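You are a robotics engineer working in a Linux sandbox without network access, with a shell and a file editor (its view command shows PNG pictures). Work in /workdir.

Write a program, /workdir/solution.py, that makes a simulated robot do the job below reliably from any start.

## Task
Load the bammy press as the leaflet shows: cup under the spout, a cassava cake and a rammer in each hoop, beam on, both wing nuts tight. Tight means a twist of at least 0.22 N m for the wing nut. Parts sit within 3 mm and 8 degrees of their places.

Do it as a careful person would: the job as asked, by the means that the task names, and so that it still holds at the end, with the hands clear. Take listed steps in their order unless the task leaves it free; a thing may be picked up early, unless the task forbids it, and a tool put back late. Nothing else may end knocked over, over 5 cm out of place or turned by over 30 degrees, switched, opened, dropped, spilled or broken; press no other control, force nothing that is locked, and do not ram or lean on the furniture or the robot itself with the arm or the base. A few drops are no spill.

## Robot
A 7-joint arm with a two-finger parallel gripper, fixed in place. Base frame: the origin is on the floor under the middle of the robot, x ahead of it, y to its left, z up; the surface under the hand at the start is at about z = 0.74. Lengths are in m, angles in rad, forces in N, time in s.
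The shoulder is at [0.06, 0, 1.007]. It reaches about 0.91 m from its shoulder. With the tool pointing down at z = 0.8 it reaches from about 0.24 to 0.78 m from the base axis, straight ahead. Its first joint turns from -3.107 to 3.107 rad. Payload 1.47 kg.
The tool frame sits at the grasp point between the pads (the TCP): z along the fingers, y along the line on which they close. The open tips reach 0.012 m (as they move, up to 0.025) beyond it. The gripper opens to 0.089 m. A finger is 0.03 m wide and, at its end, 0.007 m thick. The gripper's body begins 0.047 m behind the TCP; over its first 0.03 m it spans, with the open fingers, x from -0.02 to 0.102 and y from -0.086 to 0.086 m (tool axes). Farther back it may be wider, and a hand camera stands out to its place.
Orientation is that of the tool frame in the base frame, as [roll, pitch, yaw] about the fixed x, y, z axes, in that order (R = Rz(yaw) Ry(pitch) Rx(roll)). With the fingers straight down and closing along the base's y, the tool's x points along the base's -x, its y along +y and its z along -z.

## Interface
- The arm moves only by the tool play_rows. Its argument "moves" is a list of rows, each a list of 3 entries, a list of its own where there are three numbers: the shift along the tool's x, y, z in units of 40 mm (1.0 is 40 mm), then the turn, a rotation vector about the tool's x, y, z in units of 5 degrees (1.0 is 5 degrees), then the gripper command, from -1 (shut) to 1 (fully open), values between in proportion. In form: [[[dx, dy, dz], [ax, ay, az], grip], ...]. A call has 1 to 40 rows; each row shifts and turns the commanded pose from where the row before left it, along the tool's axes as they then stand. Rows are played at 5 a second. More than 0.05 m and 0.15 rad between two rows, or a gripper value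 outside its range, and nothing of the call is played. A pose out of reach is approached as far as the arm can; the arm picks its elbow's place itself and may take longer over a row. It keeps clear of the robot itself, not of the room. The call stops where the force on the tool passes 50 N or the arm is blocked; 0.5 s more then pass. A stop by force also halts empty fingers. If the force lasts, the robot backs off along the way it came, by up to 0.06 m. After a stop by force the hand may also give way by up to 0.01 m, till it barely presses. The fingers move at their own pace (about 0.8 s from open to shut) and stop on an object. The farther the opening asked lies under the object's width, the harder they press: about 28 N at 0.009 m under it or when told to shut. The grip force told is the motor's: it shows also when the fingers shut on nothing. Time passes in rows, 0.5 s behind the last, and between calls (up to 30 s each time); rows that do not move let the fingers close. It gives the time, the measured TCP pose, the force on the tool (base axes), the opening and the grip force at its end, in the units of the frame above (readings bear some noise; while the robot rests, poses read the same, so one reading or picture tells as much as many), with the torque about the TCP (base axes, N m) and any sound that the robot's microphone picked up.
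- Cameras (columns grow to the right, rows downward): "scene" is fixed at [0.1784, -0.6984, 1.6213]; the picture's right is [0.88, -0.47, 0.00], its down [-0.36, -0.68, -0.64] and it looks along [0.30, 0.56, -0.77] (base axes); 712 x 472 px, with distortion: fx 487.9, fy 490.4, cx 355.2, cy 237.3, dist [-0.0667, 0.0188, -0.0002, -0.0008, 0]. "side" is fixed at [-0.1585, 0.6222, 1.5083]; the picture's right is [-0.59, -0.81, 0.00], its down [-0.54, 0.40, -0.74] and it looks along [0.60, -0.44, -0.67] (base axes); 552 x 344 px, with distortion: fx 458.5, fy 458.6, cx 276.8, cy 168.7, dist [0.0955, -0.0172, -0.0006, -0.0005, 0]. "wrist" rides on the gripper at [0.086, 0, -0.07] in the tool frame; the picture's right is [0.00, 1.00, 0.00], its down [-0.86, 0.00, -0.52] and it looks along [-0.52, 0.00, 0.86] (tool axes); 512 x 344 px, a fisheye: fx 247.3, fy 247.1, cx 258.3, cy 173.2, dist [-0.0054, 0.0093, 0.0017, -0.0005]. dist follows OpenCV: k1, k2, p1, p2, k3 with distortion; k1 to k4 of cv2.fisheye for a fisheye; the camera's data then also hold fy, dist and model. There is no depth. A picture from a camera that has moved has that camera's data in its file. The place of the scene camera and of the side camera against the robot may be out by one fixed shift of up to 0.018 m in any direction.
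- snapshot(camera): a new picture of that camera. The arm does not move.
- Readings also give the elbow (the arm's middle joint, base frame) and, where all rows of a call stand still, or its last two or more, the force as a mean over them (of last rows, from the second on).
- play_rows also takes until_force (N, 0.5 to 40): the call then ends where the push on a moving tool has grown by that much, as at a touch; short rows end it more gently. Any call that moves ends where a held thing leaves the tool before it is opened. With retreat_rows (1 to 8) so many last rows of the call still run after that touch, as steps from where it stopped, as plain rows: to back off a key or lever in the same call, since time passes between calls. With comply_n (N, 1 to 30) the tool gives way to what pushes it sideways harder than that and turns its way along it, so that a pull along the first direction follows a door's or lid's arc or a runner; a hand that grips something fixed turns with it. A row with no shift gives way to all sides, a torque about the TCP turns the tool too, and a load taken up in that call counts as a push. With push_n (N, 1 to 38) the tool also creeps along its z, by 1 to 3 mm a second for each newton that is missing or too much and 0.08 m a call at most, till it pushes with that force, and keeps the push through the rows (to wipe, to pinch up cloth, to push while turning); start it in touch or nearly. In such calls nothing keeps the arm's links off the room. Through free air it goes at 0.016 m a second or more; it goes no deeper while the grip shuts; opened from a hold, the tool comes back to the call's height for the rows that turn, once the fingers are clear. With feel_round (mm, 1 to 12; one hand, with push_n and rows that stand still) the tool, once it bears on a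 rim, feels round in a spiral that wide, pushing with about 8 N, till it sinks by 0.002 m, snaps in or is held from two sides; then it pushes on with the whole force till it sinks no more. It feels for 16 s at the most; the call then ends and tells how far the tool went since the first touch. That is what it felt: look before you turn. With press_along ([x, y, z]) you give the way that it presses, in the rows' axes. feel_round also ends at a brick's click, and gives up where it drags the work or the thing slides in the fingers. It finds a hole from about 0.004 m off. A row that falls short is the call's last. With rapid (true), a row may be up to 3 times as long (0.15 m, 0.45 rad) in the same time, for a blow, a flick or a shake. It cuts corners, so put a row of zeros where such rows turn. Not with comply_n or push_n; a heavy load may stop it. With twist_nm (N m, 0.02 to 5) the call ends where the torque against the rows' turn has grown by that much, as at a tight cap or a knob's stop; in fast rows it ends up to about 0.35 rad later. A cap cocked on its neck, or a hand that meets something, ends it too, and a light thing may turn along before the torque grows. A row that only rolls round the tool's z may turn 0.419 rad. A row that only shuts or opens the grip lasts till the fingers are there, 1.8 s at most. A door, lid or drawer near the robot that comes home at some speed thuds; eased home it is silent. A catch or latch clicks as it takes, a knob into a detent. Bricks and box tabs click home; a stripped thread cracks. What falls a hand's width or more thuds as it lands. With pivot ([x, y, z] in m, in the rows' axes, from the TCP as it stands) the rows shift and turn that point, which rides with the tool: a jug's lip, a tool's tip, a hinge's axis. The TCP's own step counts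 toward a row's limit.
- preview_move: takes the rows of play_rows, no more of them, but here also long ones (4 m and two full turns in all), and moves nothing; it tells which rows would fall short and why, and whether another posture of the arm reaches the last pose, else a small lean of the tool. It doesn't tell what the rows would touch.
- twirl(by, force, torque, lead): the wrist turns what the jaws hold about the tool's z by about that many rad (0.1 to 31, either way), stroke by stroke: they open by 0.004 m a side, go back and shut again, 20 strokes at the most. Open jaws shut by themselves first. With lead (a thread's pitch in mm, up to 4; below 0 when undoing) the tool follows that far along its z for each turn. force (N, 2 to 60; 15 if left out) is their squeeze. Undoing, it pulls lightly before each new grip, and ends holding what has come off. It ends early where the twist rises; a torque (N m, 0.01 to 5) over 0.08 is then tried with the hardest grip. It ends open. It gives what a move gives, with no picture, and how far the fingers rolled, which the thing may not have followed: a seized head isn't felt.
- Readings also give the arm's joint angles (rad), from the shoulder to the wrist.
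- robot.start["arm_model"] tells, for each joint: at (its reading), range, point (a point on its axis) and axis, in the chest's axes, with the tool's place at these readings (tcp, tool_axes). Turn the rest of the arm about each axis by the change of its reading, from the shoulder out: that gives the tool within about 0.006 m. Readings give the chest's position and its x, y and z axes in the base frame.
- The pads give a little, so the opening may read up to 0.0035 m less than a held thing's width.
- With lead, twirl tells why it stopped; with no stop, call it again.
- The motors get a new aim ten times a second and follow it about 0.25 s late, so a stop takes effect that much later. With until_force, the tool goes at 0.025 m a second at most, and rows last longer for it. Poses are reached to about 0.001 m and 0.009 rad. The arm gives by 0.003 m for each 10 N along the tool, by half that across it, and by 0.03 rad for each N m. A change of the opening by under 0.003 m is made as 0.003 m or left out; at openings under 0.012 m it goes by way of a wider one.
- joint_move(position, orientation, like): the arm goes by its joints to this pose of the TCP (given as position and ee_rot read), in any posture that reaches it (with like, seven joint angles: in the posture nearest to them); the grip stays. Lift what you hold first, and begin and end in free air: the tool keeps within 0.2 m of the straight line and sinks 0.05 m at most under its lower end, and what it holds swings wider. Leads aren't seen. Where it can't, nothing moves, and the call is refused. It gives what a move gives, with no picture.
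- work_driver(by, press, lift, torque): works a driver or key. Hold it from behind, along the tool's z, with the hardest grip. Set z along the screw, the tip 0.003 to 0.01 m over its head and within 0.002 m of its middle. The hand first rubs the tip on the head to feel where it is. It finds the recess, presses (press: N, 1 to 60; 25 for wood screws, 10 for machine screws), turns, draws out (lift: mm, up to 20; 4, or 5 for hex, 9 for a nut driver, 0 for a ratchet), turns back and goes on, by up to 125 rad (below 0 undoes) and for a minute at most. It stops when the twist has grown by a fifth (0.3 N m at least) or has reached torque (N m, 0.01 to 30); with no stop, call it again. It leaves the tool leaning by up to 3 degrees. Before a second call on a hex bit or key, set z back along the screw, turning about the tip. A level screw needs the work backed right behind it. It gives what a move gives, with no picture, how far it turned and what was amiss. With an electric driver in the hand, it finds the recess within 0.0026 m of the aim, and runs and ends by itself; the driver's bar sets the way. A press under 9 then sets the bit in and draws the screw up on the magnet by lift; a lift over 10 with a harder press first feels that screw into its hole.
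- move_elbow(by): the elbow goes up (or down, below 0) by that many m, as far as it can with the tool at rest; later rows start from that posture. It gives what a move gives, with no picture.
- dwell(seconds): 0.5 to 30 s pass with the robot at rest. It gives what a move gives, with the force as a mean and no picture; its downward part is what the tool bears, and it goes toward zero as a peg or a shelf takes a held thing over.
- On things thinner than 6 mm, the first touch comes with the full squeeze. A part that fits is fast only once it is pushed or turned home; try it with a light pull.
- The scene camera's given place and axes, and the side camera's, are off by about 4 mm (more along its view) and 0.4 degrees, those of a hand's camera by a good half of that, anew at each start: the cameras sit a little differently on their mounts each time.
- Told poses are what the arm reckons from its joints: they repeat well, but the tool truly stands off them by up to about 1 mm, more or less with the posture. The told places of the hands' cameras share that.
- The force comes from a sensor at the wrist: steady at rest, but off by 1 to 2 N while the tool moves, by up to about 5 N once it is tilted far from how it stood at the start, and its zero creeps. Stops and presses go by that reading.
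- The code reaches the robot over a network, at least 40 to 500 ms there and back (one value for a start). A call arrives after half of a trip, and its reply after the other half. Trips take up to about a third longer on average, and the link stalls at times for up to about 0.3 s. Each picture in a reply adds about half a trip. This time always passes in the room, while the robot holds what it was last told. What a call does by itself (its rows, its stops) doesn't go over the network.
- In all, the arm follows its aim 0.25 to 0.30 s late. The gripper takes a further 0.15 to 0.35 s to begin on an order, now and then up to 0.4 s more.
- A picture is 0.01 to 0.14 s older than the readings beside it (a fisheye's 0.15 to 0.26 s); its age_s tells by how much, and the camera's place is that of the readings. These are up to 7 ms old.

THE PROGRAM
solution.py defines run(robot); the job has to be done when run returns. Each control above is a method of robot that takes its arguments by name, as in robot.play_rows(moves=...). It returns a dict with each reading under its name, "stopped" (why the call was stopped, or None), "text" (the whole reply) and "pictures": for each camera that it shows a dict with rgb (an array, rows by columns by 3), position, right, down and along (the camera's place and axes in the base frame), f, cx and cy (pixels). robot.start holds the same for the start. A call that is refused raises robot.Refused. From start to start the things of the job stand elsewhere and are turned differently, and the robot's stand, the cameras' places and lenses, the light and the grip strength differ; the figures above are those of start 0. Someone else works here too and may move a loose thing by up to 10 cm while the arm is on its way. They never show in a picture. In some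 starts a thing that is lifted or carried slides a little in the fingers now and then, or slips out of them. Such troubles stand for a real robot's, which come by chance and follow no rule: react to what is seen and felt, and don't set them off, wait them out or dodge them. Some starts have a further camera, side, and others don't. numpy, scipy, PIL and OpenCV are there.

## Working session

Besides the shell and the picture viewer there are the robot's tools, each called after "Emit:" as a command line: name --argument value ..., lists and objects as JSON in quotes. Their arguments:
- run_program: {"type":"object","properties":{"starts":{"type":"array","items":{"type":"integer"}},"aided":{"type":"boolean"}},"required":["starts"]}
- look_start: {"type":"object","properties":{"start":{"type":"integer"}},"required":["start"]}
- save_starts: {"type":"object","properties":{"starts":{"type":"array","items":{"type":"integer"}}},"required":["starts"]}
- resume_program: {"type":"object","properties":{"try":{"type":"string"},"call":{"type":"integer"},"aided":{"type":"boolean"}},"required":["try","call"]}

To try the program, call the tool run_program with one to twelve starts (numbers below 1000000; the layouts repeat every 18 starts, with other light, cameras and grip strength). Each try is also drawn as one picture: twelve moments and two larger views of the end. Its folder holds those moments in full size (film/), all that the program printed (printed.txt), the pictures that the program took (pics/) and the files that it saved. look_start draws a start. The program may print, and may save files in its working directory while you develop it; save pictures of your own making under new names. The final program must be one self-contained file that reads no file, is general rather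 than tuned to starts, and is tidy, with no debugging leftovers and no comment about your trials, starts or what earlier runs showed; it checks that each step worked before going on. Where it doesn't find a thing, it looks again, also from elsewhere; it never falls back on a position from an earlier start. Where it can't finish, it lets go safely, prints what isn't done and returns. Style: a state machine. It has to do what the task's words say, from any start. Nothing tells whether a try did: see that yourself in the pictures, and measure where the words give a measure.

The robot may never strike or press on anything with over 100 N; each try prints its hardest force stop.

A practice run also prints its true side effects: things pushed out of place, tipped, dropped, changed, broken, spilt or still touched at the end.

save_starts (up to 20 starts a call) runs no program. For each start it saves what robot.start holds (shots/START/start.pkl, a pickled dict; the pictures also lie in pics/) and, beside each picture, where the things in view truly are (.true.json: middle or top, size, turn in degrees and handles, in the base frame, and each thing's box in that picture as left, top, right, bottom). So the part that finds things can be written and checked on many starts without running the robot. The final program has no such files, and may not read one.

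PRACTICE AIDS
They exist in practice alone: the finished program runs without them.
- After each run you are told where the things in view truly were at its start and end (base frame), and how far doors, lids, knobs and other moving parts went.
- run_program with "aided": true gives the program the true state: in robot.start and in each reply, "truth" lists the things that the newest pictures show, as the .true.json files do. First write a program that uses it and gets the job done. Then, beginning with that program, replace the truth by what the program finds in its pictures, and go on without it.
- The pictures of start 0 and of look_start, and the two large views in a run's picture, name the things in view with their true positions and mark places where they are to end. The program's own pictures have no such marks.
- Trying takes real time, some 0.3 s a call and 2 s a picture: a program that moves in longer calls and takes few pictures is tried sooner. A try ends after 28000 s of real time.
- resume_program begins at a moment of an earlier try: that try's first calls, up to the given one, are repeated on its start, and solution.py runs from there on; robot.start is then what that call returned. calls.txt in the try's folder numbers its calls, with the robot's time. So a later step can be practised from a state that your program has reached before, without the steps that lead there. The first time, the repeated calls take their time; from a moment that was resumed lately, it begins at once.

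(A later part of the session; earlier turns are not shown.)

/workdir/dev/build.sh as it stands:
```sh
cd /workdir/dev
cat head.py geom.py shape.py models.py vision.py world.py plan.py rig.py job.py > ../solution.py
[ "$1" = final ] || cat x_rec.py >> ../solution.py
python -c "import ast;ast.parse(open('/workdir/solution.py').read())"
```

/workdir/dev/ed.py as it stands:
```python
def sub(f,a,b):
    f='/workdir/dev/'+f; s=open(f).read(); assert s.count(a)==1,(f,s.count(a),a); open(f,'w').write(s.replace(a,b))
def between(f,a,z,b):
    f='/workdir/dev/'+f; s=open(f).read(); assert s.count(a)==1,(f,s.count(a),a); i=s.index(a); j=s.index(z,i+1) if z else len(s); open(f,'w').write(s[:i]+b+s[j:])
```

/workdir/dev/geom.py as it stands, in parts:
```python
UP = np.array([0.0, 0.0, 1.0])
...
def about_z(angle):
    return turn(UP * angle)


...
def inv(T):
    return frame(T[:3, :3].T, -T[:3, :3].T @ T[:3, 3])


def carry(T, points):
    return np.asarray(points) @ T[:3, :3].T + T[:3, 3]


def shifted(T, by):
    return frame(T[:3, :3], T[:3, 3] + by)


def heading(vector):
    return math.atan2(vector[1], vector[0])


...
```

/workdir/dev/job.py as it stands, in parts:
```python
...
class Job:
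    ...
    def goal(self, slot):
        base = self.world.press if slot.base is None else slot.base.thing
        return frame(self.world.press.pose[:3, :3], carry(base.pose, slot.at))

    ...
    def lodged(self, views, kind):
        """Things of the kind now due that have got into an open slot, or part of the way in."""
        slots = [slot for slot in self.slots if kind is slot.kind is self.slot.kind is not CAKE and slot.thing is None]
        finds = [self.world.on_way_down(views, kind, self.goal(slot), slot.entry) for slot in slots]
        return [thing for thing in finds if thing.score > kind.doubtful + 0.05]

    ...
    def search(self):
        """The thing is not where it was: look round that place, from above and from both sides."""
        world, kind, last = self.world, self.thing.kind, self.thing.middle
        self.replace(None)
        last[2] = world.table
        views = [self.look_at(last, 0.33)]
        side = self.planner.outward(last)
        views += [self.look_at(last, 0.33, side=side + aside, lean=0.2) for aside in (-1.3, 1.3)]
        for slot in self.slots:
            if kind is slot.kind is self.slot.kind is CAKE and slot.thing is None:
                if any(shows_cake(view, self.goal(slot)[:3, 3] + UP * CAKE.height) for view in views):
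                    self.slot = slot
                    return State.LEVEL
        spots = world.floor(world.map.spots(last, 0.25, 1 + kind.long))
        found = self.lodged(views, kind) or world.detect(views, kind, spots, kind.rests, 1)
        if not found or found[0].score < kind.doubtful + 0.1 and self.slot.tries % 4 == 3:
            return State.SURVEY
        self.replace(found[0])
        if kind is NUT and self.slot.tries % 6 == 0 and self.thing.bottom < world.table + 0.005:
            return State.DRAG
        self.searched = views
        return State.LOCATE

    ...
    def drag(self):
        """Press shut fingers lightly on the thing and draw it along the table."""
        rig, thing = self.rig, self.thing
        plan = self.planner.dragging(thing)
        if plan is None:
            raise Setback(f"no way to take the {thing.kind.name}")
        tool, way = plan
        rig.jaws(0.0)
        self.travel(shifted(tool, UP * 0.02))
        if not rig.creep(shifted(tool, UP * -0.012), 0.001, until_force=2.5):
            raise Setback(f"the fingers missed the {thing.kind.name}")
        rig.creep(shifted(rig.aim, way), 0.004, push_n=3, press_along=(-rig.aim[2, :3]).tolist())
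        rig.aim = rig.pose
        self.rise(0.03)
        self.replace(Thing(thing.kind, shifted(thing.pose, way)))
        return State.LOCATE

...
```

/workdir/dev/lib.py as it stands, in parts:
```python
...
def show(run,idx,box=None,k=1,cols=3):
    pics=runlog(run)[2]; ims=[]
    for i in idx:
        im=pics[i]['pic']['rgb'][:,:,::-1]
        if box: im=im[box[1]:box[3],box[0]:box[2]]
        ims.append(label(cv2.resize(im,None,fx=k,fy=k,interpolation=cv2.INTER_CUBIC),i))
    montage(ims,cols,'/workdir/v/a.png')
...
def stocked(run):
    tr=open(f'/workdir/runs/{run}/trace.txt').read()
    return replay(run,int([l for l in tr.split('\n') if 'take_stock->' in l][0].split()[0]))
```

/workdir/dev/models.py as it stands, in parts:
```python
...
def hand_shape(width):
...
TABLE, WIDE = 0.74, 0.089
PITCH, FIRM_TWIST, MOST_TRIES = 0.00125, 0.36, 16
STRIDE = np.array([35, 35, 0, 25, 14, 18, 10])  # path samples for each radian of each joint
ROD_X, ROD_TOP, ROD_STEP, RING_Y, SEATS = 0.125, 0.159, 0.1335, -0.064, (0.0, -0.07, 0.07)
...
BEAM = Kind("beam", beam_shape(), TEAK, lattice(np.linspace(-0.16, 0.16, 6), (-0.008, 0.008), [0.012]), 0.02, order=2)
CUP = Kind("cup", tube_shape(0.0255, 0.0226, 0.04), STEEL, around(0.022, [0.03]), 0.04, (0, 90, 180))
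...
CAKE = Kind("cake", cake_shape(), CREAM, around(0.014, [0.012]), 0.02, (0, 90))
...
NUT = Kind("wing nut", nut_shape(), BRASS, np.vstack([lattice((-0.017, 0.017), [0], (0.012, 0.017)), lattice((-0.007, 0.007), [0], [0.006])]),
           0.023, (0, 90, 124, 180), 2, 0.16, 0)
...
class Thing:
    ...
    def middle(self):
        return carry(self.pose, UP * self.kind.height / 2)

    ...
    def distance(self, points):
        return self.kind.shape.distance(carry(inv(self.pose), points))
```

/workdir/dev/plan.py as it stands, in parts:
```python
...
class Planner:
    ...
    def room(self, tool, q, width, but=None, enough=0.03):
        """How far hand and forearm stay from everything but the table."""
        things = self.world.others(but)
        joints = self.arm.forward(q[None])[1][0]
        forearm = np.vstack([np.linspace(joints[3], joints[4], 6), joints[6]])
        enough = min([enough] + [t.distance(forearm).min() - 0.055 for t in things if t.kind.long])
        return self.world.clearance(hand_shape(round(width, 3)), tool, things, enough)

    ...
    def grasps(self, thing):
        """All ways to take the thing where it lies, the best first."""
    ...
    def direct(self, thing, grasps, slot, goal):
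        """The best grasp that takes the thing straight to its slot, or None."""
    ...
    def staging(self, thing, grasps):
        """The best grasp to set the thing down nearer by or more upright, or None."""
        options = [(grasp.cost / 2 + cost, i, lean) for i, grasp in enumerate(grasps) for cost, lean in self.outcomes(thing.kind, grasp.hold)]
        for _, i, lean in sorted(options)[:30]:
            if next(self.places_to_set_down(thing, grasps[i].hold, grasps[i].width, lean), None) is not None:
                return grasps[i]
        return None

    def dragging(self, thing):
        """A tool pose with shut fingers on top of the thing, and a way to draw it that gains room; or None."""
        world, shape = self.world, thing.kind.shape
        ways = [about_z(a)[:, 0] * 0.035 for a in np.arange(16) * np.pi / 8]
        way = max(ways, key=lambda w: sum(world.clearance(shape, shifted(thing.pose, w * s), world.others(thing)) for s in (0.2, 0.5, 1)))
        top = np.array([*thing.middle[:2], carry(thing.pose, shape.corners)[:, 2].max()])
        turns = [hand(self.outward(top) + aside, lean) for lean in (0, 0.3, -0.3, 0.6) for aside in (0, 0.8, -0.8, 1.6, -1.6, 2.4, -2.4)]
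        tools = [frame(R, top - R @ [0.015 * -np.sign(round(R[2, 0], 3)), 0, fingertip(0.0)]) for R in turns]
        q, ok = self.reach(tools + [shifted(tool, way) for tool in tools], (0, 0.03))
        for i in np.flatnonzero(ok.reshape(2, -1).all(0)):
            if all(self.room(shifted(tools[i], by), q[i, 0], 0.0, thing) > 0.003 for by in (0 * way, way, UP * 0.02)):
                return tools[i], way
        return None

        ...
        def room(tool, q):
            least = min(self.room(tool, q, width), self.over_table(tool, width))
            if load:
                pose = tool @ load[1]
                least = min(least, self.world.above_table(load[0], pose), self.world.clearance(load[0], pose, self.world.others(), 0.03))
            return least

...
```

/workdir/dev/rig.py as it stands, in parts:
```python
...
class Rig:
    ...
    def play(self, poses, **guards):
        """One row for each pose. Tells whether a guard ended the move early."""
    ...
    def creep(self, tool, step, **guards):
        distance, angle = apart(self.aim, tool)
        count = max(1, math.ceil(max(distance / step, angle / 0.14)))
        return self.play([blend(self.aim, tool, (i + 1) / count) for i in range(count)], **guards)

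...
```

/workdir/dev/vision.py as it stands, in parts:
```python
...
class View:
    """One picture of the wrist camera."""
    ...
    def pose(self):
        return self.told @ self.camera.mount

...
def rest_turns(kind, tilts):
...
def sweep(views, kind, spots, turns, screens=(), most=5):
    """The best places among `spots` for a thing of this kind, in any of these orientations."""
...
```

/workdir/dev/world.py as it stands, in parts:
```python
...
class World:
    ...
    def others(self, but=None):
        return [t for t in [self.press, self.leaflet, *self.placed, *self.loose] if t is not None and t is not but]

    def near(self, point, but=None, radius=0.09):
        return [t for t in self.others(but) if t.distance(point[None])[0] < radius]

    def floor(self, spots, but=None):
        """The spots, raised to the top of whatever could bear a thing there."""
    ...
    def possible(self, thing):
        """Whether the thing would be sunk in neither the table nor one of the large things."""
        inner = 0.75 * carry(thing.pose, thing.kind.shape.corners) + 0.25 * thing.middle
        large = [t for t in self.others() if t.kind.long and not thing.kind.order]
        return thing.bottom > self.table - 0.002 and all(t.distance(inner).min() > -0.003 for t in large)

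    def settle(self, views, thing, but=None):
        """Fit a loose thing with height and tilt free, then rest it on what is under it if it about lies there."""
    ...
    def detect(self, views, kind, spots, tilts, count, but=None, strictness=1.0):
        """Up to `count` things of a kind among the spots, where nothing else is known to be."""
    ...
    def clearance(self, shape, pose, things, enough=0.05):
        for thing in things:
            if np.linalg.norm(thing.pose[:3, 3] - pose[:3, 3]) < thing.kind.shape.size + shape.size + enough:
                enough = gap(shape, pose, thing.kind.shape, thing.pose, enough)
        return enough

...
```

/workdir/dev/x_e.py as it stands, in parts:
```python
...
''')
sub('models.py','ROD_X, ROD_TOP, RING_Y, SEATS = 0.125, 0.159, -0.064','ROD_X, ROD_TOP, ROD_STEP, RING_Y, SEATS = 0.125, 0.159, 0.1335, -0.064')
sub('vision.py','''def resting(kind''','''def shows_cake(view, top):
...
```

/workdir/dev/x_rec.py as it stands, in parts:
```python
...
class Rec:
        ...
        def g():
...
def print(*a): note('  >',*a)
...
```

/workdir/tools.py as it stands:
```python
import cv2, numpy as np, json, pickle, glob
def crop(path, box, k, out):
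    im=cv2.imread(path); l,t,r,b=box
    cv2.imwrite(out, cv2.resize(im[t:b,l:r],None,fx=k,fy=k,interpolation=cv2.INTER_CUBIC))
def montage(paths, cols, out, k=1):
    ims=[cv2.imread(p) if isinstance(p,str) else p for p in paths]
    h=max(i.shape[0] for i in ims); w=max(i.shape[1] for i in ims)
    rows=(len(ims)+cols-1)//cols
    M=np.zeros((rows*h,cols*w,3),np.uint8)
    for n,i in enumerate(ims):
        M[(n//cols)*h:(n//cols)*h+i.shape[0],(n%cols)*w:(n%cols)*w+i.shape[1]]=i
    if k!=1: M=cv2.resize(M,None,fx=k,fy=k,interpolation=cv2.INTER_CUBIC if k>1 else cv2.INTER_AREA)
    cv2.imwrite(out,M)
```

View /workdir/v/a.png

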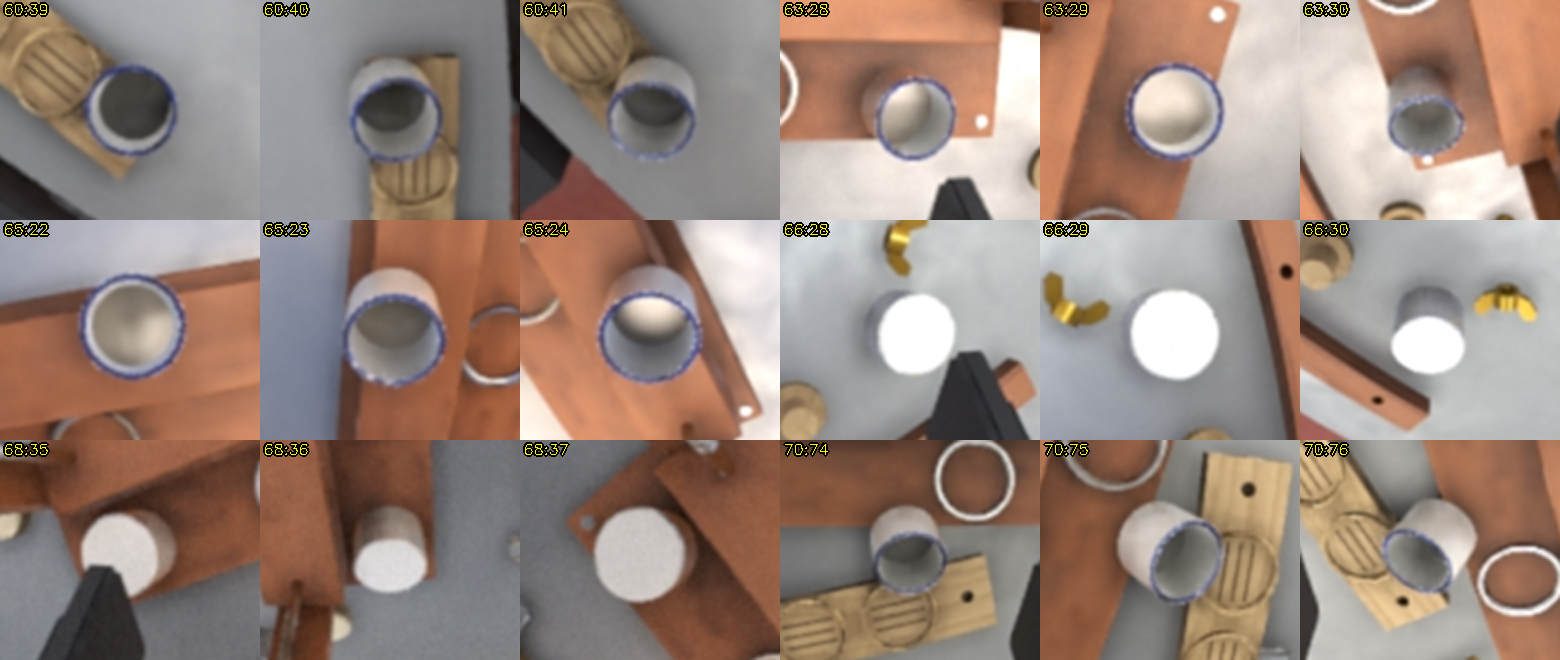

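```bash
cd /workdir/dev; cat > /tmp/a.py <<'E'
exec(open('/workdir/dev/lib.py').read())
job,log,pics=stocked('031_start62')
w=job.world
print(carry(inv(w.press.pose),[.4712,.2803,.7601]), heading(w.press.pose[:3,0]), w.press.pose[:3,3])
for n in list(range(527,533))+list(range(548,554)):
    k=log[n]; print(n,k[0],{a:b for a,b in k[1].items() if a!='moves'},len(k[1].get('moves',[])),k[2]['position'],k[2]['ee_rot'],k[2]['wrist_force'],k[2]['stopped'],k[2]['width'])
show('031_start62',[84,85,86,89],k=1,cols=2)
E
python3 /tmp/a.py
```

```text
[ 0.0865 -0.0632  0.021 ] -0.7846781543454535 [0.4546 0.3861 0.7391]
527 play_rows {} 1 [0.4422, 0.2583, 0.8564] [3.14, -0.537, 0.599] [-0.3, -0.8, -0.9] None 0.0
528 play_rows {} 15 [0.4729, 0.2779, 0.8234] [-3.14, -0.595, 1.396] [-0.1, -1.1, -0.3] None 0.0
529 play_rows {'until_force': 2.5} 33 [0.4735, 0.2796, 0.7987] [-3.14, -0.595, 1.396] [-0.2, -0.7, 0.0] stopped in row 30: the force on the tool changed by as much as was asked; the commanded pose now lies on the row's line, as far along as the tool got 0.0
530 play_rows {'push_n': 3, 'press_along': [-0.5605087544987443, 0.0013189531219610084, 0.8281474485216556]} 9 [0.4478, 0.3044, 0.7852] [-3.14, -0.595, 1.396] [-0.3, -0.7, -0.2] None 0.0
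531 play_rows {} 3 [0.4478, 0.3037, 0.8158] [-3.14, -0.595, 1.396] [-0.1, -1.0, -0.6] None 0.0
532 play_rows {} 15 [0.4187, 0.2802, 0.8567] [-3.141, -0.546, 0.665] [-0.5, -1.6, -1.0] None 0.0
548 play_rows {} 1 [0.4422, 0.2581, 0.8551] [-3.14, -0.536, 0.597] [-0.2, -1.0, -0.3] None 0.0
549 play_rows {} 16 [0.4724, 0.278, 0.8217] [3.138, -0.601, 1.398] [-0.4, -1.3, -0.3] None 0.0
550 play_rows {'until_force': 2.5} 32 [0.4722, 0.2773, 0.8] [3.139, -0.599, 1.398] [-0.3, -0.8, -0.2] stopped in row 25: the force on the tool changed by as much as was asked; the commanded pose now lies on the row's line, as far along as the tool got 0.0
551 play_rows {'push_n': 3, 'press_along': [-0.5638168555964684, -0.0021412697980817685, 0.825897068834224]} 9 [0.4462, 0.302, 0.7874] [3.139, -0.599, 1.398] [-0.1, -1.2, -0.1] None 0.0
552 play_rows {} 3 [0.4472, 0.3014, 0.8174] [3.138, -0.599, 1.398] [-0.7, -0.6, -0.6] None 0.0
553 play_rows {} 6 [0.4337, 0.2696, 0.8546] [-3.138, -0.545, 1.166] [0.1, -0.8, -0.3] None 0.0
```

View /workdir/v/a.png

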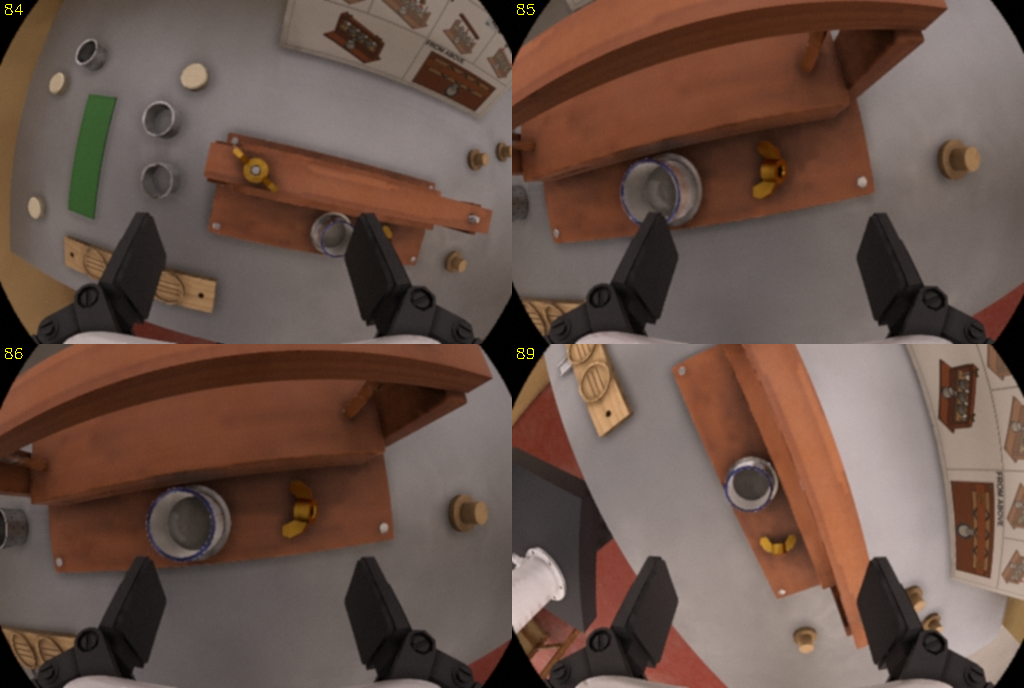

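```bash
cd /workdir/runs; grep -a -c 'drag->' */trace.txt | grep -v ':0' ; for r in $(grep -a -l 'drag->' */trace.txt | grep -v 031_); do echo == $r; grep -a -B3 -A1 'drag->' $r | grep -a 'approach->\|search->\|locate->' | sed 's/  */ /g; s/\[ /[/g' | cut -c1-120 | head -8; done
```

```text
027_start3/trace.txt:1
028_start18/trace.txt:9
029_start39/trace.txt:1
030_start54/trace.txt:1
030_start57/trace.txt:1
031_start61/trace.txt:5
031_start62/trace.txt:9
031_start67/trace.txt:5
031_start69/trace.txt:7
031_start70/trace.txt:1
031_start71/trace.txt:6
== 027_start3/trace.txt
406 p80 approach->MAKE_ROOM 1s wing nut [475.2 -104.3 749.6] tilt 90 sc 0.64 | true-est [0.6 0.6 -1.1] tilt 90
411 p81 locate->APPROACH 0s wing nut [461. -106.1 749.6] tilt 90 sc 0.59 | true-est [-0.3 1.4 -1.1] tilt 90
== 028_start18/trace.txt
356 p73 approach->MAKE_ROOM 0s cake [689. 25.9 759.7] tilt 90 sc 0.64 | true-est [-0.6 0.5 -1.4] tilt 90
361 p74 locate->SEARCH 0s cake [654. 25.9 759.7] tilt 90 sc 0.00 | true-est [34.4 0.5 -1.4] tilt 90
379 p78 approach->MAKE_ROOM 0s cake [689.4 25.9 758.3] tilt 89 sc 0.71 | true-est [-1. 0.4 -0. ] tilt 90
384 p79 locate->SEARCH 0s cake [654.4 25.9 758.3] tilt 89 sc 0.00 | true-est [34. 0.5 0. ] tilt 90
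402 p83 approach->MAKE_ROOM 0s cake [689.7 25.9 758.5] tilt 89 sc 0.64 | true-est [-1.2 0.6 -0.1] tilt 90
407 p84 locate->SEARCH 1s cake [654.7 25.9 758.5] tilt 89 sc 0.00 | true-est [33.8 0.6 -0.1] tilt 90
425 p88 approach->MAKE_ROOM 0s cake [689.4 26. 759.7] tilt 90 sc 0.58 | true-est [-0.9 0.5 -1.3] tilt 90
430 p89 locate->SEARCH 0s cake [654.4 26. 759.7] tilt 90 sc 0.00 | true-est [34.1 0.4 -1.3] tilt 90
== 029_start39/trace.txt
559 p110 approach->MAKE_ROOM 1s wing nut [476.5 -104.1 748.9] tilt 90 sc 0.60 | true-est [-0.1 0.7 -0.7] tilt 90
564 p111 locate->APPROACH 0s wing nut [447.2 -108. 748.9] tilt 90 sc 0.59 | true-est [-0.9 0.5 -0.7] tilt 90
== 030_start54/trace.txt
415 p86 approach->MAKE_ROOM 0s wing nut [569.3 -272.5 748.4] tilt 90 sc 0.39 | true-est [1.3 0.6 0. ] tilt 90
420 p87 locate->APPROACH 0s wing nut [581.5 -303.2 746.9] tilt 90 sc 0.43 | true-est [1.1 0.3 1.5] tilt 90
== 030_start57/trace.txt
392 p80 approach->MAKE_ROOM 0s wing nut [474. -103.2 749.3] tilt 90 sc 0.50 | true-est [-0.3 0.1 -0.8] tilt 90
397 p81 locate->SEARCH 0s wing nut [439. -103.2 749.3] tilt 90 sc 0.00 | true-est [25.7 1.1 -1.8] tilt 124
```

```bash
cd /workdir/runs; for r in 02[5-9]_* 030_*; do n=$(grep -a -c 'left the tool\|not in the hand' $r/trace.txt); [ $n -gt 0 ] && { echo "== $r"; grep -a -A12 '!! .*\(left the tool\|not in the hand\)' $r/trace.txt | grep -a '!!\|search->' | sed 's/  */ /g; s/\[ /[/g; s/stopped in row.*//' | cut -c1-90 | tr '\n' ';' | cut -c1-600; echo; }; done
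```

```text
== 027_start12
131 p35 take !! ;139 p38 search->LOCATE 11s hoop [420.6 -563. 756.8] tilt 0 sc 0.64 | true-est [-0.9 -0.4 0;388 p79 take !! ;396 p82 search->LOCATE 1s beam [84.5 -438.3 748.8] tilt 0 sc 0.88 | true-est [-0.8 1. 0.5];

== 027_start15
219 p49 take !! ;231 p52 search->LOCATE 1s cake [655.4 351.1 749.2] tilt 0 sc 0.73 | true-est [-0.8 0.4 0.2;248 p54 take !! ;259 p57 search->LOCATE 1s cake [656.5 350.7 749.2] tilt 0 sc 0.72 | true-est [-0.8 -0.3 0.;

== 027_start16
290 p61 bring !! ;294 p64 search->LOCATE 4s cake [378.1 323.7 749.9] tilt 0 sc 0.78 | true-est [0.4 -1.1 -0.;602 p101 bring !! ;606 p104 search->SURVEY 1s wing nut [476.6 -384.4 977.2] tilt 0 sc 0.00 | true-est [67. 40;

== 028_start23
68 p20 set_aside !! ;72 p23 search->LOCATE 13s cup [366.6 106.4 759.6] tilt 6 sc 0.43 | true-est [-4.2 -1.4 9.9;116 p30 take !! ;124 p33 search->LOCATE 1s drain board [338.7 171.7 749.7] tilt 0 sc 0.55 | true-est [0.2 -;

== 028_start24
580 p121 set_aside !! ;584 p124 search->LOCATE 4s rammer [587.9 -109.3 756.1] tilt 112 sc 0.50 | true-est [1.6 -1;606 p126 set_aside !! test drop;611 p129 search->LOCATE 3s rammer [665.7 -21.8 757. ] tilt 0 sc 0.66 | true-est [1. -1.5 0;

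== 028_start30
603 p100 take !! ;611 p103 search->LOCATE 2s wing nut [107. -585.8 747. ] tilt 124 sc 0.38 | true-est [-0.8 ;

== 028_start33
527 p108 take !! ;535 p111 search->LOCATE 1s beam [544.9 -270.2 758.4] tilt 3 sc 0.77 | true-est [-1.1 0.2 -;

== 028_start34
69 p21 bring !! ;73 p24 search->LOCATE 16s cup [621.4 -336.9 758. ] tilt 0 sc 0.69 | true-est [-1.5 1.1 1.6;99 p27 bring !! test drop;

== 029_start39
93 p26 bring !! ;97 p29 search->LOCATE 1s drain board [432.6 155.9 749.1] tilt 0 sc 0.52 | true-est [-1. 0.;174 p43 bring !! ;178 p46 search->LOCATE 14s hoop [549.7 236.2 757.6] tilt 0 sc 0.60 | true-est [0.6 10.2 4.;355 p74 bring !! ;359 p77 search->LOCATE 2s rammer [724.5 -247.5 756.4] tilt 108 sc 0.57 | true-est [-1.1 1.;436 p88 take !! ;444 p91 search->LOCATE 1s rammer [334.7 -211.6 757.6] tilt 0 sc 0.66 | true-est [-0.5 0.1 ;757 p130 set_aside !! ;761 p133 search->LOCATE 1s wing nut [477.9 -331.1 747.6] tilt 124 sc 0.41 | true-est [-0.3;796 p137 take !! ;804 p140 search->LOCATE 1s wing nu

== 029_start43
193 p54 bring !! ;197 p57 search->LOCATE 10s hoop [582.1 14.7 757.7] tilt 0 sc 0.47 | true-est [-0.1 0.1 -0.;246 p65 bring !! ;250 p68 search->LOCATE 13s hoop [639.1 245.7 757.7] tilt 0 sc 0.52 | true-est [-0.3 0.1 -0;266 p70 take !! ;274 p73 search->LOCATE 12s hoop [641.2 260.7 757.7] tilt 0 sc 0.48 | true-est [-0.3 -1. -0;558 p119 take !! ;566 p122 search->LOCATE 1s wing nut [493.1 -394.9 749. ] tilt 90 sc 0.49 | true-est [-0.1 ;583 p127 search->LOCATE 1s wing nut [458.2 -389.5 749. ] tilt 90 sc 0.45 | true-est [-1.3 ;600 p129 take !! the fingers missed the wing nut;822 p155 set_aside !! ;83

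== 029_start44
599 p97 take !! ;607 p100 search->LOCATE 1s wing nut [626.7 -32.2 748.6] tilt 90 sc 0.50 | true-est [0.2 0.;631 p102 set_aside !! ;635 p105 search->LOCATE 1s wing nut [592.6 -31.6 748.6] tilt 90 sc 0.52 | true-est [0.4 -0;668 p111 search->LOCATE 1s wing nut [608.1 48.6 750.9] tilt 0 sc 0.45 | true-est [-0.1 0.5;

== 029_start46
272 p57 bring !! ;276 p60 search->LOCATE 4s cake [528.5 -479.9 750.4] tilt 0 sc 0.78 | true-est [0.9 1. -0.7;301 p62 bring !! ;305 p65 search->LOCATE 6s cake [455.7 -481.2 750.4] tilt 0 sc 0.79 | true-est [0.7 1.4 -0.;593 p98 set_aside !! ;597 p101 search->LOCATE 1s wing nut [163.9 -667.7 749.6] tilt 90 sc 0.53 | true-est [0.6 1;

== 029_start47
125 p32 bring !! ;129 p35 search->LOCATE 13s hoop [449.6 152.8 757.8] tilt 0 sc 0.42 | true-est [0.4 -0.5 -0;366 p72 bring !! ;370 p75 search->LOCATE 3s rammer [667.8 -311.2 757.8] tilt 0 sc 0.57 | true-est [-0.8 -0.3;

== 030_start48
191 p47 bring !! ;195 p50 search->LOCATE 10s hoop [621.3 -129.3 756.9] tilt 0 sc 0.43 | true-est [0.1 1. 0.7;356 p72 bring !! ;360 p75 search->LOCATE 2s rammer [333.7 -675.2 756.9] tilt 0 sc 0.74 | true-est [0.7 1. 0.;458 p93 take !! ;466 p96 search->LOCATE 1s wing nut [70.3 -636.9 746.9] tilt 124 sc 0.39 | true-est [0.4 -0;649 p109 set_aside !! ;653 p112 search->LOCATE 1s wing nut [72.8 -618. 748.2] tilt 90 sc 0.55 | true-est [-0.1 0.;

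== 030_start51
403 p79 take !! ;411 p82 search->LOCATE 1s wing nut [542.5 -250.8 747.2] tilt 90 sc 0.43 | true-est [0.3 0.;432 p84 set_aside !! ;436 p87 search->LOCATE 1s wing nut [515.6 -315.8 747.2] tilt 90 sc 0.35 | true-est [0.3 0.;

== 030_start54
333 p66 bring !! ;337 p69 search->LOCATE 2s rammer [585.5 -329.5 755.2] tilt 113 sc 0.47 | true-est [1.9 -0.;370 p73 take !! the fingers met something on the way down;523 p104 bring !! ;527 p107 search->LOCATE 1s wing nut [602.5 -322.9 750.6] tilt 0 sc 0.22 | true-est [2. 0. ;544 p112 search->LOCATE 1s wing nut [604.1 -323.2 750.6] tilt 0 sc 0.31 | true-est [0.5 0.;563 p117 search->LOCATE 1s wing nut [603.3 -323.2 750.6] tilt 0 sc 0.28 | true-est [1.3 0.;581 p122 search->LOCATE 1s wing nut [603.2 -323.1 750.6] tilt 0 sc 0.29 | true-est [1.3 0.;

== 030_start56
348 p70 take !! ;356 p73 search->LOCATE 1s beam [681.4 192.7 751. ] tilt 0 sc 0.89 | true-est [-0.1 -0.3 -1;552 p92 set_aside !! ;556 p95 search->LOCATE 1s wing nut [712.2 53.5 749. ] tilt 124 sc 0.48 | true-est [-0.6 -0;

== 030_start59
414 p84 take !! ;422 p87 search->LOCATE 1s wing nut [691.7 48.4 748.9] tilt 90 sc 0.43 | true-est [-0.2 0.6;
grep: 025_start11/trace.txt: No such file or directory
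bash: [: -gt: unary operator expected
grep: 025_start15/trace.txt: No such file or directory
bash: [: -gt: unary operator expected
grep: 025_start17/trace.txt: No such file or directory
bash: [: -gt: unary operator expected
grep: 026_start11/trace.txt: No such file or directory
bash: [: -gt: unary operator expected
grep: 026_start15/trace.txt: No such file or directory
bash: [: -gt: unary operator expected
grep: 026_start17/trace.txt: No such file or directory
bash: [: -gt: unary operator expected
grep: 029_start36/trace.txt: No such file or directory
bash: [: -gt: unary operator expected
grep: 029_start40/trace.txt: No such file or directory
bash: [: -gt: unary operator expected
grep: 029_start41/trace.txt: No such file or directory
bash: [: -gt: unary operator expected
```

```bash
cd /workdir/dev; cat x_resume.py; cat x_stress2.py; sed -n 520,528p ../runs/031_start62/calls.txt | cut -c1-150
```

```text
"""x_resume.py RUN LOGINDEX STATE [python run on job] : solution.py that goes on from that moment"""
from lib import *
import lzma,base64,io
run,upto,state=sys.argv[1],int(sys.argv[2]),sys.argv[3]
job,log,pics=replay(run,upto)
job.views=[]; job.sights=[]; job.rig.reading=None; job.world.map.grid=None
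class P(pickle.Pickler):
    def persistent_id(s,o): return o.name if isinstance(o,Kind) else None
b=io.BytesIO(); P(b).dump(job)
os.system('sh build.sh')
s=open('../solution.py').read()
s=s.replace("    rec=Rec(robot); job=Job(rec); instrument(job)\n","""    import lzma,base64,io
    class U(pickle.Unpickler):
        def find_class(s,mod,name): return globals()[name] if mod in('lib','__main__') else super().find_class(mod,name)
        def persistent_load(s,name): return next(k for k in globals().values() if isinstance(k,Kind) and k.name==name)
    rec=Rec(robot); job=U(io.BytesIO(lzma.decompress(base64.b64decode(%r)))).load()
    job.robot=job.rig.robot=rec; job.rig.reading=robot.start
    if 'position' not in robot.start or robot.start['position'] is None: job.rig.wait()
    x, y = np.meshgrid(np.arange(-0.3, 1.05, 0.004), np.arange(-1.0, 1.0, 0.004)); job.world.map.grid=np.stack([x, y, np.full(x.shape, TABLE)], -1)
    %s
    pickle.dump(%r,open('from.pkl','wb'))
    instrument(job)
"""%(base64.b64encode(lzma.compress(b.getvalue())).decode(),sys.argv[4] if len(sys.argv)>4 else '',(run,upto))).replace("        state = State.SURVEY\n        while","        state = State.%s\n        while"%state)
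open('../solution.py','w').write(s)
print('call',sum(not isinstance(r,str) for _,_,r in log[:upto]),len(s))

_instrument=instrument
def instrument(job):
    def choose():
        job.slot=next((s for s in job.slots if s.thing is None and s.kind.name in DROPS),None)
        if job.slot is None: return State.FINISH
        things=[t for t in job.world.loose if t.kind is job.slot.kind]
        if not things: return State.SURVEY
        job.thing=min(things,key=lambda t:t.tilt+np.linalg.norm(t.middle-job.world.press.middle))
        return State.LOCATE
    job.choose=choose
    _instrument(job)
    rng=np.random.default_rng(int(abs(job.robot.start['pictures']['wrist']['rgb'].sum()))%100000)
    follow=job.rig.follow; count={}
    def dropping(poses,pace):
        if job.hold is not None and len(poses)>12 and count.get(job.slot,0)<DROPS.get(job.thing.kind.name,0) and (job.direct or job.thing.kind is NUT and rng.random()<0.4):
            count[job.slot]=count.get(job.slot,0)+1; job.slot.tries=job.slot.setbacks=job.setbacks=job.surveys=0
            rig=job.rig; P=[rig.aim,*poses]; s=np.cumsum([apart(a,b)[0] for a,b in zip(P,P[1:])])
            k=int(np.searchsorted(s,s[-1]*rng.random()))
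            follow(poses[:k+1],pace)
            note('  DROP',job.thing.kind.name,'at',mm(carry(inv(job.world.press.pose),(rig.pose@job.hold)[:3,3])))
            if rng.random()<0.6:
                with suppress(Setback): rig.creep(rig.aim@frame(turn([0,-0.45,0])),0.01)
            rig.jaws(min(WIDE,job.grasp.width+0.008))
            raise Setback('test drop')
        return follow(poses,pace)
    job.rig.follow=dropping
DROPS={'cup':2,'beam':0,'wing nut':3}
520 1035.5 s play_rows
521 1037.1 s joint_move
522 1038.5 s play_rows
523 1039.7 s dwell
524 1039.8 s snapshot
525 1042.9 s play_rows
526 1044.0 s dwell
527 1044.1 s snapshot
528 1047.3 s play_rows
```

```bash
cd /workdir/dev; cat > /tmp/a.py <<'E'
exec(open('/workdir/dev/lib.py').read())
r,p0=70,73; run=f'031_start{r}'
job,log,pics=stocked(run); w=job.world; w.loose=[t for t in w.loose if t.kind is not CUP]; cam=job.rig.camera
views=[View(pics[i]['pic'],pics[i]['width'],cam) for i in range(p0+1,p0+4)]
T=[t for t in pics[p0+1]['truth'] if 'cup' in t['name']][0]; c=np.array(T['centre'])+job.rig.offset
print(T, c)
def d(t): return '%s t%.0f %.2f/%.2f poss %s'%(((t.middle-c)*1000).round(0),np.degrees(t.tilt),t.score,t.edges,w.possible(t))
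spots=w.floor(w.map.spots(c,0.25))
for tilt in (0,20):
    t0=time.time()
    for rough in sweep(views,CUP,spots,rest_turns(CUP,[tilt]),[w.press,w.leaflet],3):
        print(tilt,d(rough),'->',d(w.settle(views,rough)))
    print(time.time()-t0)
F=w.detect(views,CUP,spots,(20,),3,strictness=0.5); print([d(t) for t in F])
if F:
    w.loose.append(F[0]); G=job.planner.grasps(F[0]); g=job.planner.direct(F[0],G,job.slots[0],job.goal(job.slots[0])); s=g or job.planner.staging(F[0],G)
    print('   ',len(G),g is not None,s and s.style)
E
python3 /tmp/a.py
```

```text
{'name': 'enamel drip cup', 'centre': [0.43, -0.047, 0.768], 'size': [0.051, 0.051, 0.04], 'yaw': 23.0, 'tilt': 22, 'foot_top_z': [0.737, 0.799]} [ 0.4301 -0.046   0.7675]
0 [210. 126.  -9.] t0 0.68/0.00 poss True -> [210. 127.  -9.] t0 0.21/0.71 poss True
0 [ 90. 186.  -9.] t0 0.45/0.00 poss True -> [ 92. 183.  -9.] t0 0.10/0.34 poss True
0 [ 2.  2. -9.] t0 0.42/0.00 poss False -> [-2.  1. -9.] t0 0.10/0.36 poss True
0.8658595085144043
20 [-2.  2. -1.] t20 0.57/0.00 poss True -> [-1.  1. -1.] t22 0.60/0.60 poss True
20 [202. 130.  -1.] t20 0.53/0.00 poss True -> [206. 128.  -9.] t0 0.18/0.60 poss True
20 [ 90. 186.  -1.] t20 0.50/0.00 poss True -> [ 89. 187.  -2.] t21 0.10/0.34 poss True
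17.21299934387207
['[-1.  1. -1.] t22 0.47/0.47 poss True']
    30 True (-10, 0)
```

```bash
cd /workdir/dev; cat > /tmp/e.py <<'E'
from ed import *
sub('job.py','''        found = self.lodged(views, kind) or world.detect(views, kind, spots, kind.rests, 1)
''','''        found = self.lodged(views, kind) or world.detect(views, kind, spots, kind.rests, 1)
        if not found and not kind.long:
            found = world.detect(views, kind, spots, [PROPPED], 1, strictness=1.3)
''')
sub('models.py','''PITCH, FIRM_TWIST, MOST_TRIES = 0.00125, 0.36, 16
''','''PITCH, FIRM_TWIST, MOST_TRIES = 0.00125, 0.36, 20
PROPPED = 20  # degrees that a thing tilts when it stands with one side on a plank
''')
sub('job.py','''        plan = self.planner.dragging(thing)
''','''        plan = self.planner.dragging(thing, self.slot.tries)
''')
sub('job.py','''        rig.creep(shifted(rig.aim, way), 0.004, push_n=3, press_along=(-rig.aim[2, :3]).tolist())
''','''        stroke = [shifted(rig.aim, way * share) for share in np.r_[np.zeros(8), np.linspace(0, 1, 20)]]
        rig.play(stroke, push_n=3.5 if thing.kind is CAKE else 6, press_along=(-rig.aim[2, :3]).tolist())
''')
between('plan.py','''    def dragging(self, thing):''','''        top = np.array''','''    def dragging(self, thing, attempt):
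        """A tool pose with shut fingers on top of the thing, and a way to draw it that gains room; or None."""
        def gain(way):
            poses = [shifted(thing.pose, way * share + UP * rise) for share in (0.2, 0.5, 1) for rise in (0, 0.03)]
            return sum(world.clearance(shape, pose, world.others(thing)) for pose in poses)

        world, shape = self.world, thing.kind.shape
        way = sorted((about_z(a)[:, 0] * 0.035 for a in np.arange(12) * np.pi / 6), key=gain)[-1 - attempt % 3]
''')
E
PYTHONPATH=. python3 /tmp/e.py; cat > /tmp/a.py <<'E'
exec(open('/workdir/dev/lib.py').read())
run='031_start62'
job,log,pics=stocked(run); w=job.world; cam=job.rig.camera
w.loose=[t for t in w.loose if t.kind not in (CUP,NUT,BEAM)]
for s in job.slots:
    if s.kind in (CUP,BEAM): w.placed.append(Thing(s.kind,job.goal(s)))
views=[View(pics[i]['pic'],pics[i]['width'],cam) for i in (85,87,88,89)]
F=w.detect(views,NUT,w.floor(w.map.spots(np.array([.471,.280,.76]),0.03)),NUT.rests,1); t=F[0]; w.loose.append(t)
print(carry(inv(w.press.pose),t.middle),np.degrees(t.tilt))
for a in range(3):
    p=job.planner.dragging(t,a); print(p and (p[1]@w.press.pose[:3,:3],p[0][:3,2]))
for dx,dy in ((0,-0.02),(0,-0.035),(0,-0.05),(0,-0.07),(0.035,0),(0.025,-0.025)):
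    t2=Thing(NUT,shifted(t.pose,w.press.pose[:3,:3]@[dx,dy,-0.012*(dy<-0.04)])); w.loose[-1]=t2
    G=job.planner.grasps(t2); print(dx,dy,len(G),job.planner.staging(t2,G) is not None)
E
python3 /tmp/a.py
```

```text
[ 0.0866 -0.0636  0.0193] 124.0
(array([-0.0248, -0.0247, -0.    ]), array([ 0.4667,  0.3178, -0.8253]))
(array([-0.0091, -0.0338, -0.    ]), array([ 0.4667,  0.3178, -0.8253]))
(array([ 0.0247, -0.0248, -0.    ]), array([ 0.4667,  0.3178, -0.8253]))
0 -0.02 0 False
0 -0.035 2 True
0 -0.05 0 False
0 -0.07 0 False
0.035 0 4 True
0.025 -0.025 4 True
```

```bash
cd /workdir/dev; cat >> /tmp/a.py <<'E'
for dy in (-0.05,-0.06,-0.07,-0.08,-0.1):
    t2=Thing(NUT,shifted(t.pose,w.press.pose[:3,:3]@[0,dy,-0.012])); w.loose[-1]=t2
    G=job.planner.grasps(t2); print(dy,t2.bottom-w.table,[(g.style,round(g.cost,1)) for g in G], [(o.kind.name,round(o.distance(t2.middle[None])[0],3)) for o in w.near(t2.middle,t2)])
t2=Thing(NUT,shifted(t.pose,w.press.pose[:3,:3]@[0,-0.07,-0.012])); w.loose[-1]=t2
pl=job.planner; room=pl.room
def r2(tool,q,width,but=None,enough=0.03):
    v=room(tool,q,width,but,enough); print('   room %.4f w %.3f'%(v,width),tool[:3,2].round(2),(tool[:3,1]@w.press.pose[:3,:3]).round(2),[(o.kind.name,round(w.clearance(hand_shape(round(width,3)),tool,[o]),4)) for o in w.others(but) if w.clearance(hand_shape(round(width,3)),tool,[o])<0.003]); return v
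pl.room=r2; pl.grasps(t2)
E
python3 /tmp/a.py | tail -n +11 | head -40
```

```text
-0.05 -0.0006999999999994788 [] [('press', np.float64(0.014)), ('cup', np.float64(0.075)), ('rammer', np.float64(0.0))]
-0.06 -0.0006999999999994788 [] [('press', np.float64(0.024)), ('cup', np.float64(0.08)), ('rammer', np.float64(-0.002))]
-0.07 -0.0006999999999994788 [] [('press', np.float64(0.034)), ('cup', np.float64(0.086)), ('rammer', np.float64(-0.002))]
-0.08 -0.0006999999999994788 [] [('press', np.float64(0.044)), ('rammer', np.float64(-0.002))]
-0.1 -0.0006999999999994788 [((0, 6), np.float64(7.8)), ((-10, 6), np.float64(8.8)), ((-20, 6), np.float64(10.2)), ((30, 6), np.float64(10.9)), ((40, 6), np.float64(11.4)), ((50, 6), np.float64(12.0)), ((58, 6), np.float64(12.1))] [('press', np.float64(0.064)), ('rammer', np.float64(0.011))]
   room -0.0029 w 0.060 [ 0.  0. -1.] [0.29 0.96 0.  ] [('press', np.float64(-0.0029))]
   room 0.0120 w 0.060 [ 0.  0. -1.] [0.29 0.96 0.  ] []
   room 0.0120 w 0.060 [ 0.  0. -1.] [0.29 0.96 0.  ] []
   room -0.0029 w 0.052 [ 0.  0. -1.] [0.29 0.96 0.  ] [('press', np.float64(-0.0029)), ('rammer', np.float64(0.0029))]
   room 0.0115 w 0.052 [ 0.  0. -1.] [0.29 0.96 0.  ] []
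   room 0.0120 w 0.052 [ 0.  0. -1.] [0.29 0.96 0.  ] []
   room -0.0029 w 0.060 [ 0.  0. -1.] [-0.29 -0.96 -0.  ] [('press', np.float64(-0.0029))]
   room 0.0120 w 0.060 [ 0.  0. -1.] [-0.29 -0.96 -0.  ] []
   room 0.0120 w 0.060 [ 0.  0. -1.] [-0.29 -0.96 -0.  ] []
   room -0.0029 w 0.052 [ 0.  0. -1.] [-0.29 -0.96 -0.  ] [('press', np.float64(-0.0029)), ('rammer', np.float64(0.0029))]
   room 0.0115 w 0.052 [ 0.  0. -1.] [-0.29 -0.96 -0.  ] []
   room 0.0120 w 0.052 [ 0.  0. -1.] [-0.29 -0.96 -0.  ] []
   room -0.0068 w 0.040 [-0.  0. -1.] [ 0.96 -0.29 -0.  ] [('rammer', np.float64(-0.0068))]
   room 0.0018 w 0.040 [-0.  0. -1.] [ 0.96 -0.29 -0.  ] [('rammer', np.float64(0.0018))]
   room 0.0119 w 0.040 [-0.  0. -1.] [ 0.96 -0.29 -0.  ] []
   room -0.0108 w 0.032 [-0.  0. -1.] [ 0.96 -0.29 -0.  ] [('rammer', np.float64(-0.0108))]
   room -0.0022 w 0.032 [-0.  0. -1.] [ 0.96 -0.29 -0.  ] [('rammer', np.float64(-0.0022))]
   room 0.0119 w 0.032 [-0.  0. -1.] [ 0.96 -0.29 -0.  ] []
   room -0.0051 w 0.040 [-0.15 -0.08 -0.98] [ 0.96 -0.29 -0.  ] [('beam', np.float64(-0.0051)), ('rammer', np.float64(-0.0041))]
   room -0.0063 w 0.040 [-0.15 -0.08 -0.98] [ 0.96 -0.29 -0.  ] [('beam', np.float64(-0.0063)), ('rammer', np.float64(0.0018))]
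   room -0.0026 w 0.040 [-0.15 -0.08 -0.98] [ 0.96 -0.29 -0.  ] [('beam', np.float64(-0.0026))]
   room -0.0051 w 0.032 [-0.15 -0.08 -0.98] [ 0.96 -0.29 -0.  ] [('beam', np.float64(-0.0051)), ('rammer', np.float64(-0.0045))]
   room -0.0063 w 0.032 [-0.15 -0.08 -0.98] [ 0.96 -0.29 -0.  ] [('beam', np.float64(-0.0063)), ('rammer', np.float64(-0.0022))]
   room -0.0026 w 0.032 [-0.15 -0.08 -0.98] [ 0.96 -0.29 -0.  ] [('beam', np.float64(-0.0026))]
   room -0.0041 w 0.040 [ 0.15  0.08 -0.98] [ 0.96 -0.29 -0.  ] [('rammer', np.float64(-0.0041))]
   room 0.0018 w 0.040 [ 0.15  0.08 -0.98] [ 0.96 -0.29 -0.  ] [('rammer', np.float64(0.0018))]
   room 0.0120 w 0.040 [ 0.15  0.08 -0.98] [ 0.96 -0.29 -0.  ] []
   room -0.0045 w 0.032 [ 0.15  0.08 -0.98] [ 0.96 -0.29 -0.  ] [('rammer', np.float64(-0.0045))]
   room -0.0022 w 0.032 [ 0.15  0.08 -0.98] [ 0.96 -0.29 -0.  ] [('rammer', np.float64(-0.0022))]
   room 0.0120 w 0.032 [ 0.15  0.08 -0.98] [ 0.96 -0.29 -0.  ] []
   room -0.0029 w 0.060 [ 0.  0. -1.] [0.29 0.96 0.  ] [('press', np.float64(-0.0029))]
   room 0.0120 w 0.060 [ 0.  0. -1.] [0.29 0.96 0.  ] []
   room 0.0120 w 0.060 [ 0.  0. -1.] [0.29 0.96 0.  ] []
   room -0.0029 w 0.052 [ 0.  0. -1.] [0.29 0.96 0.  ] [('press', np.float64(-0.0029)), ('rammer', np.float64(0.0029))]
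   room 0.0115 w 0.052 [ 0.  0. -1.] [0.29 0.96 0.  ] []
```

```bash
cd /workdir/dev; sh build.sh; wc ../solution.py
```

```text
 1881 11329 94855 ../solution.py
```

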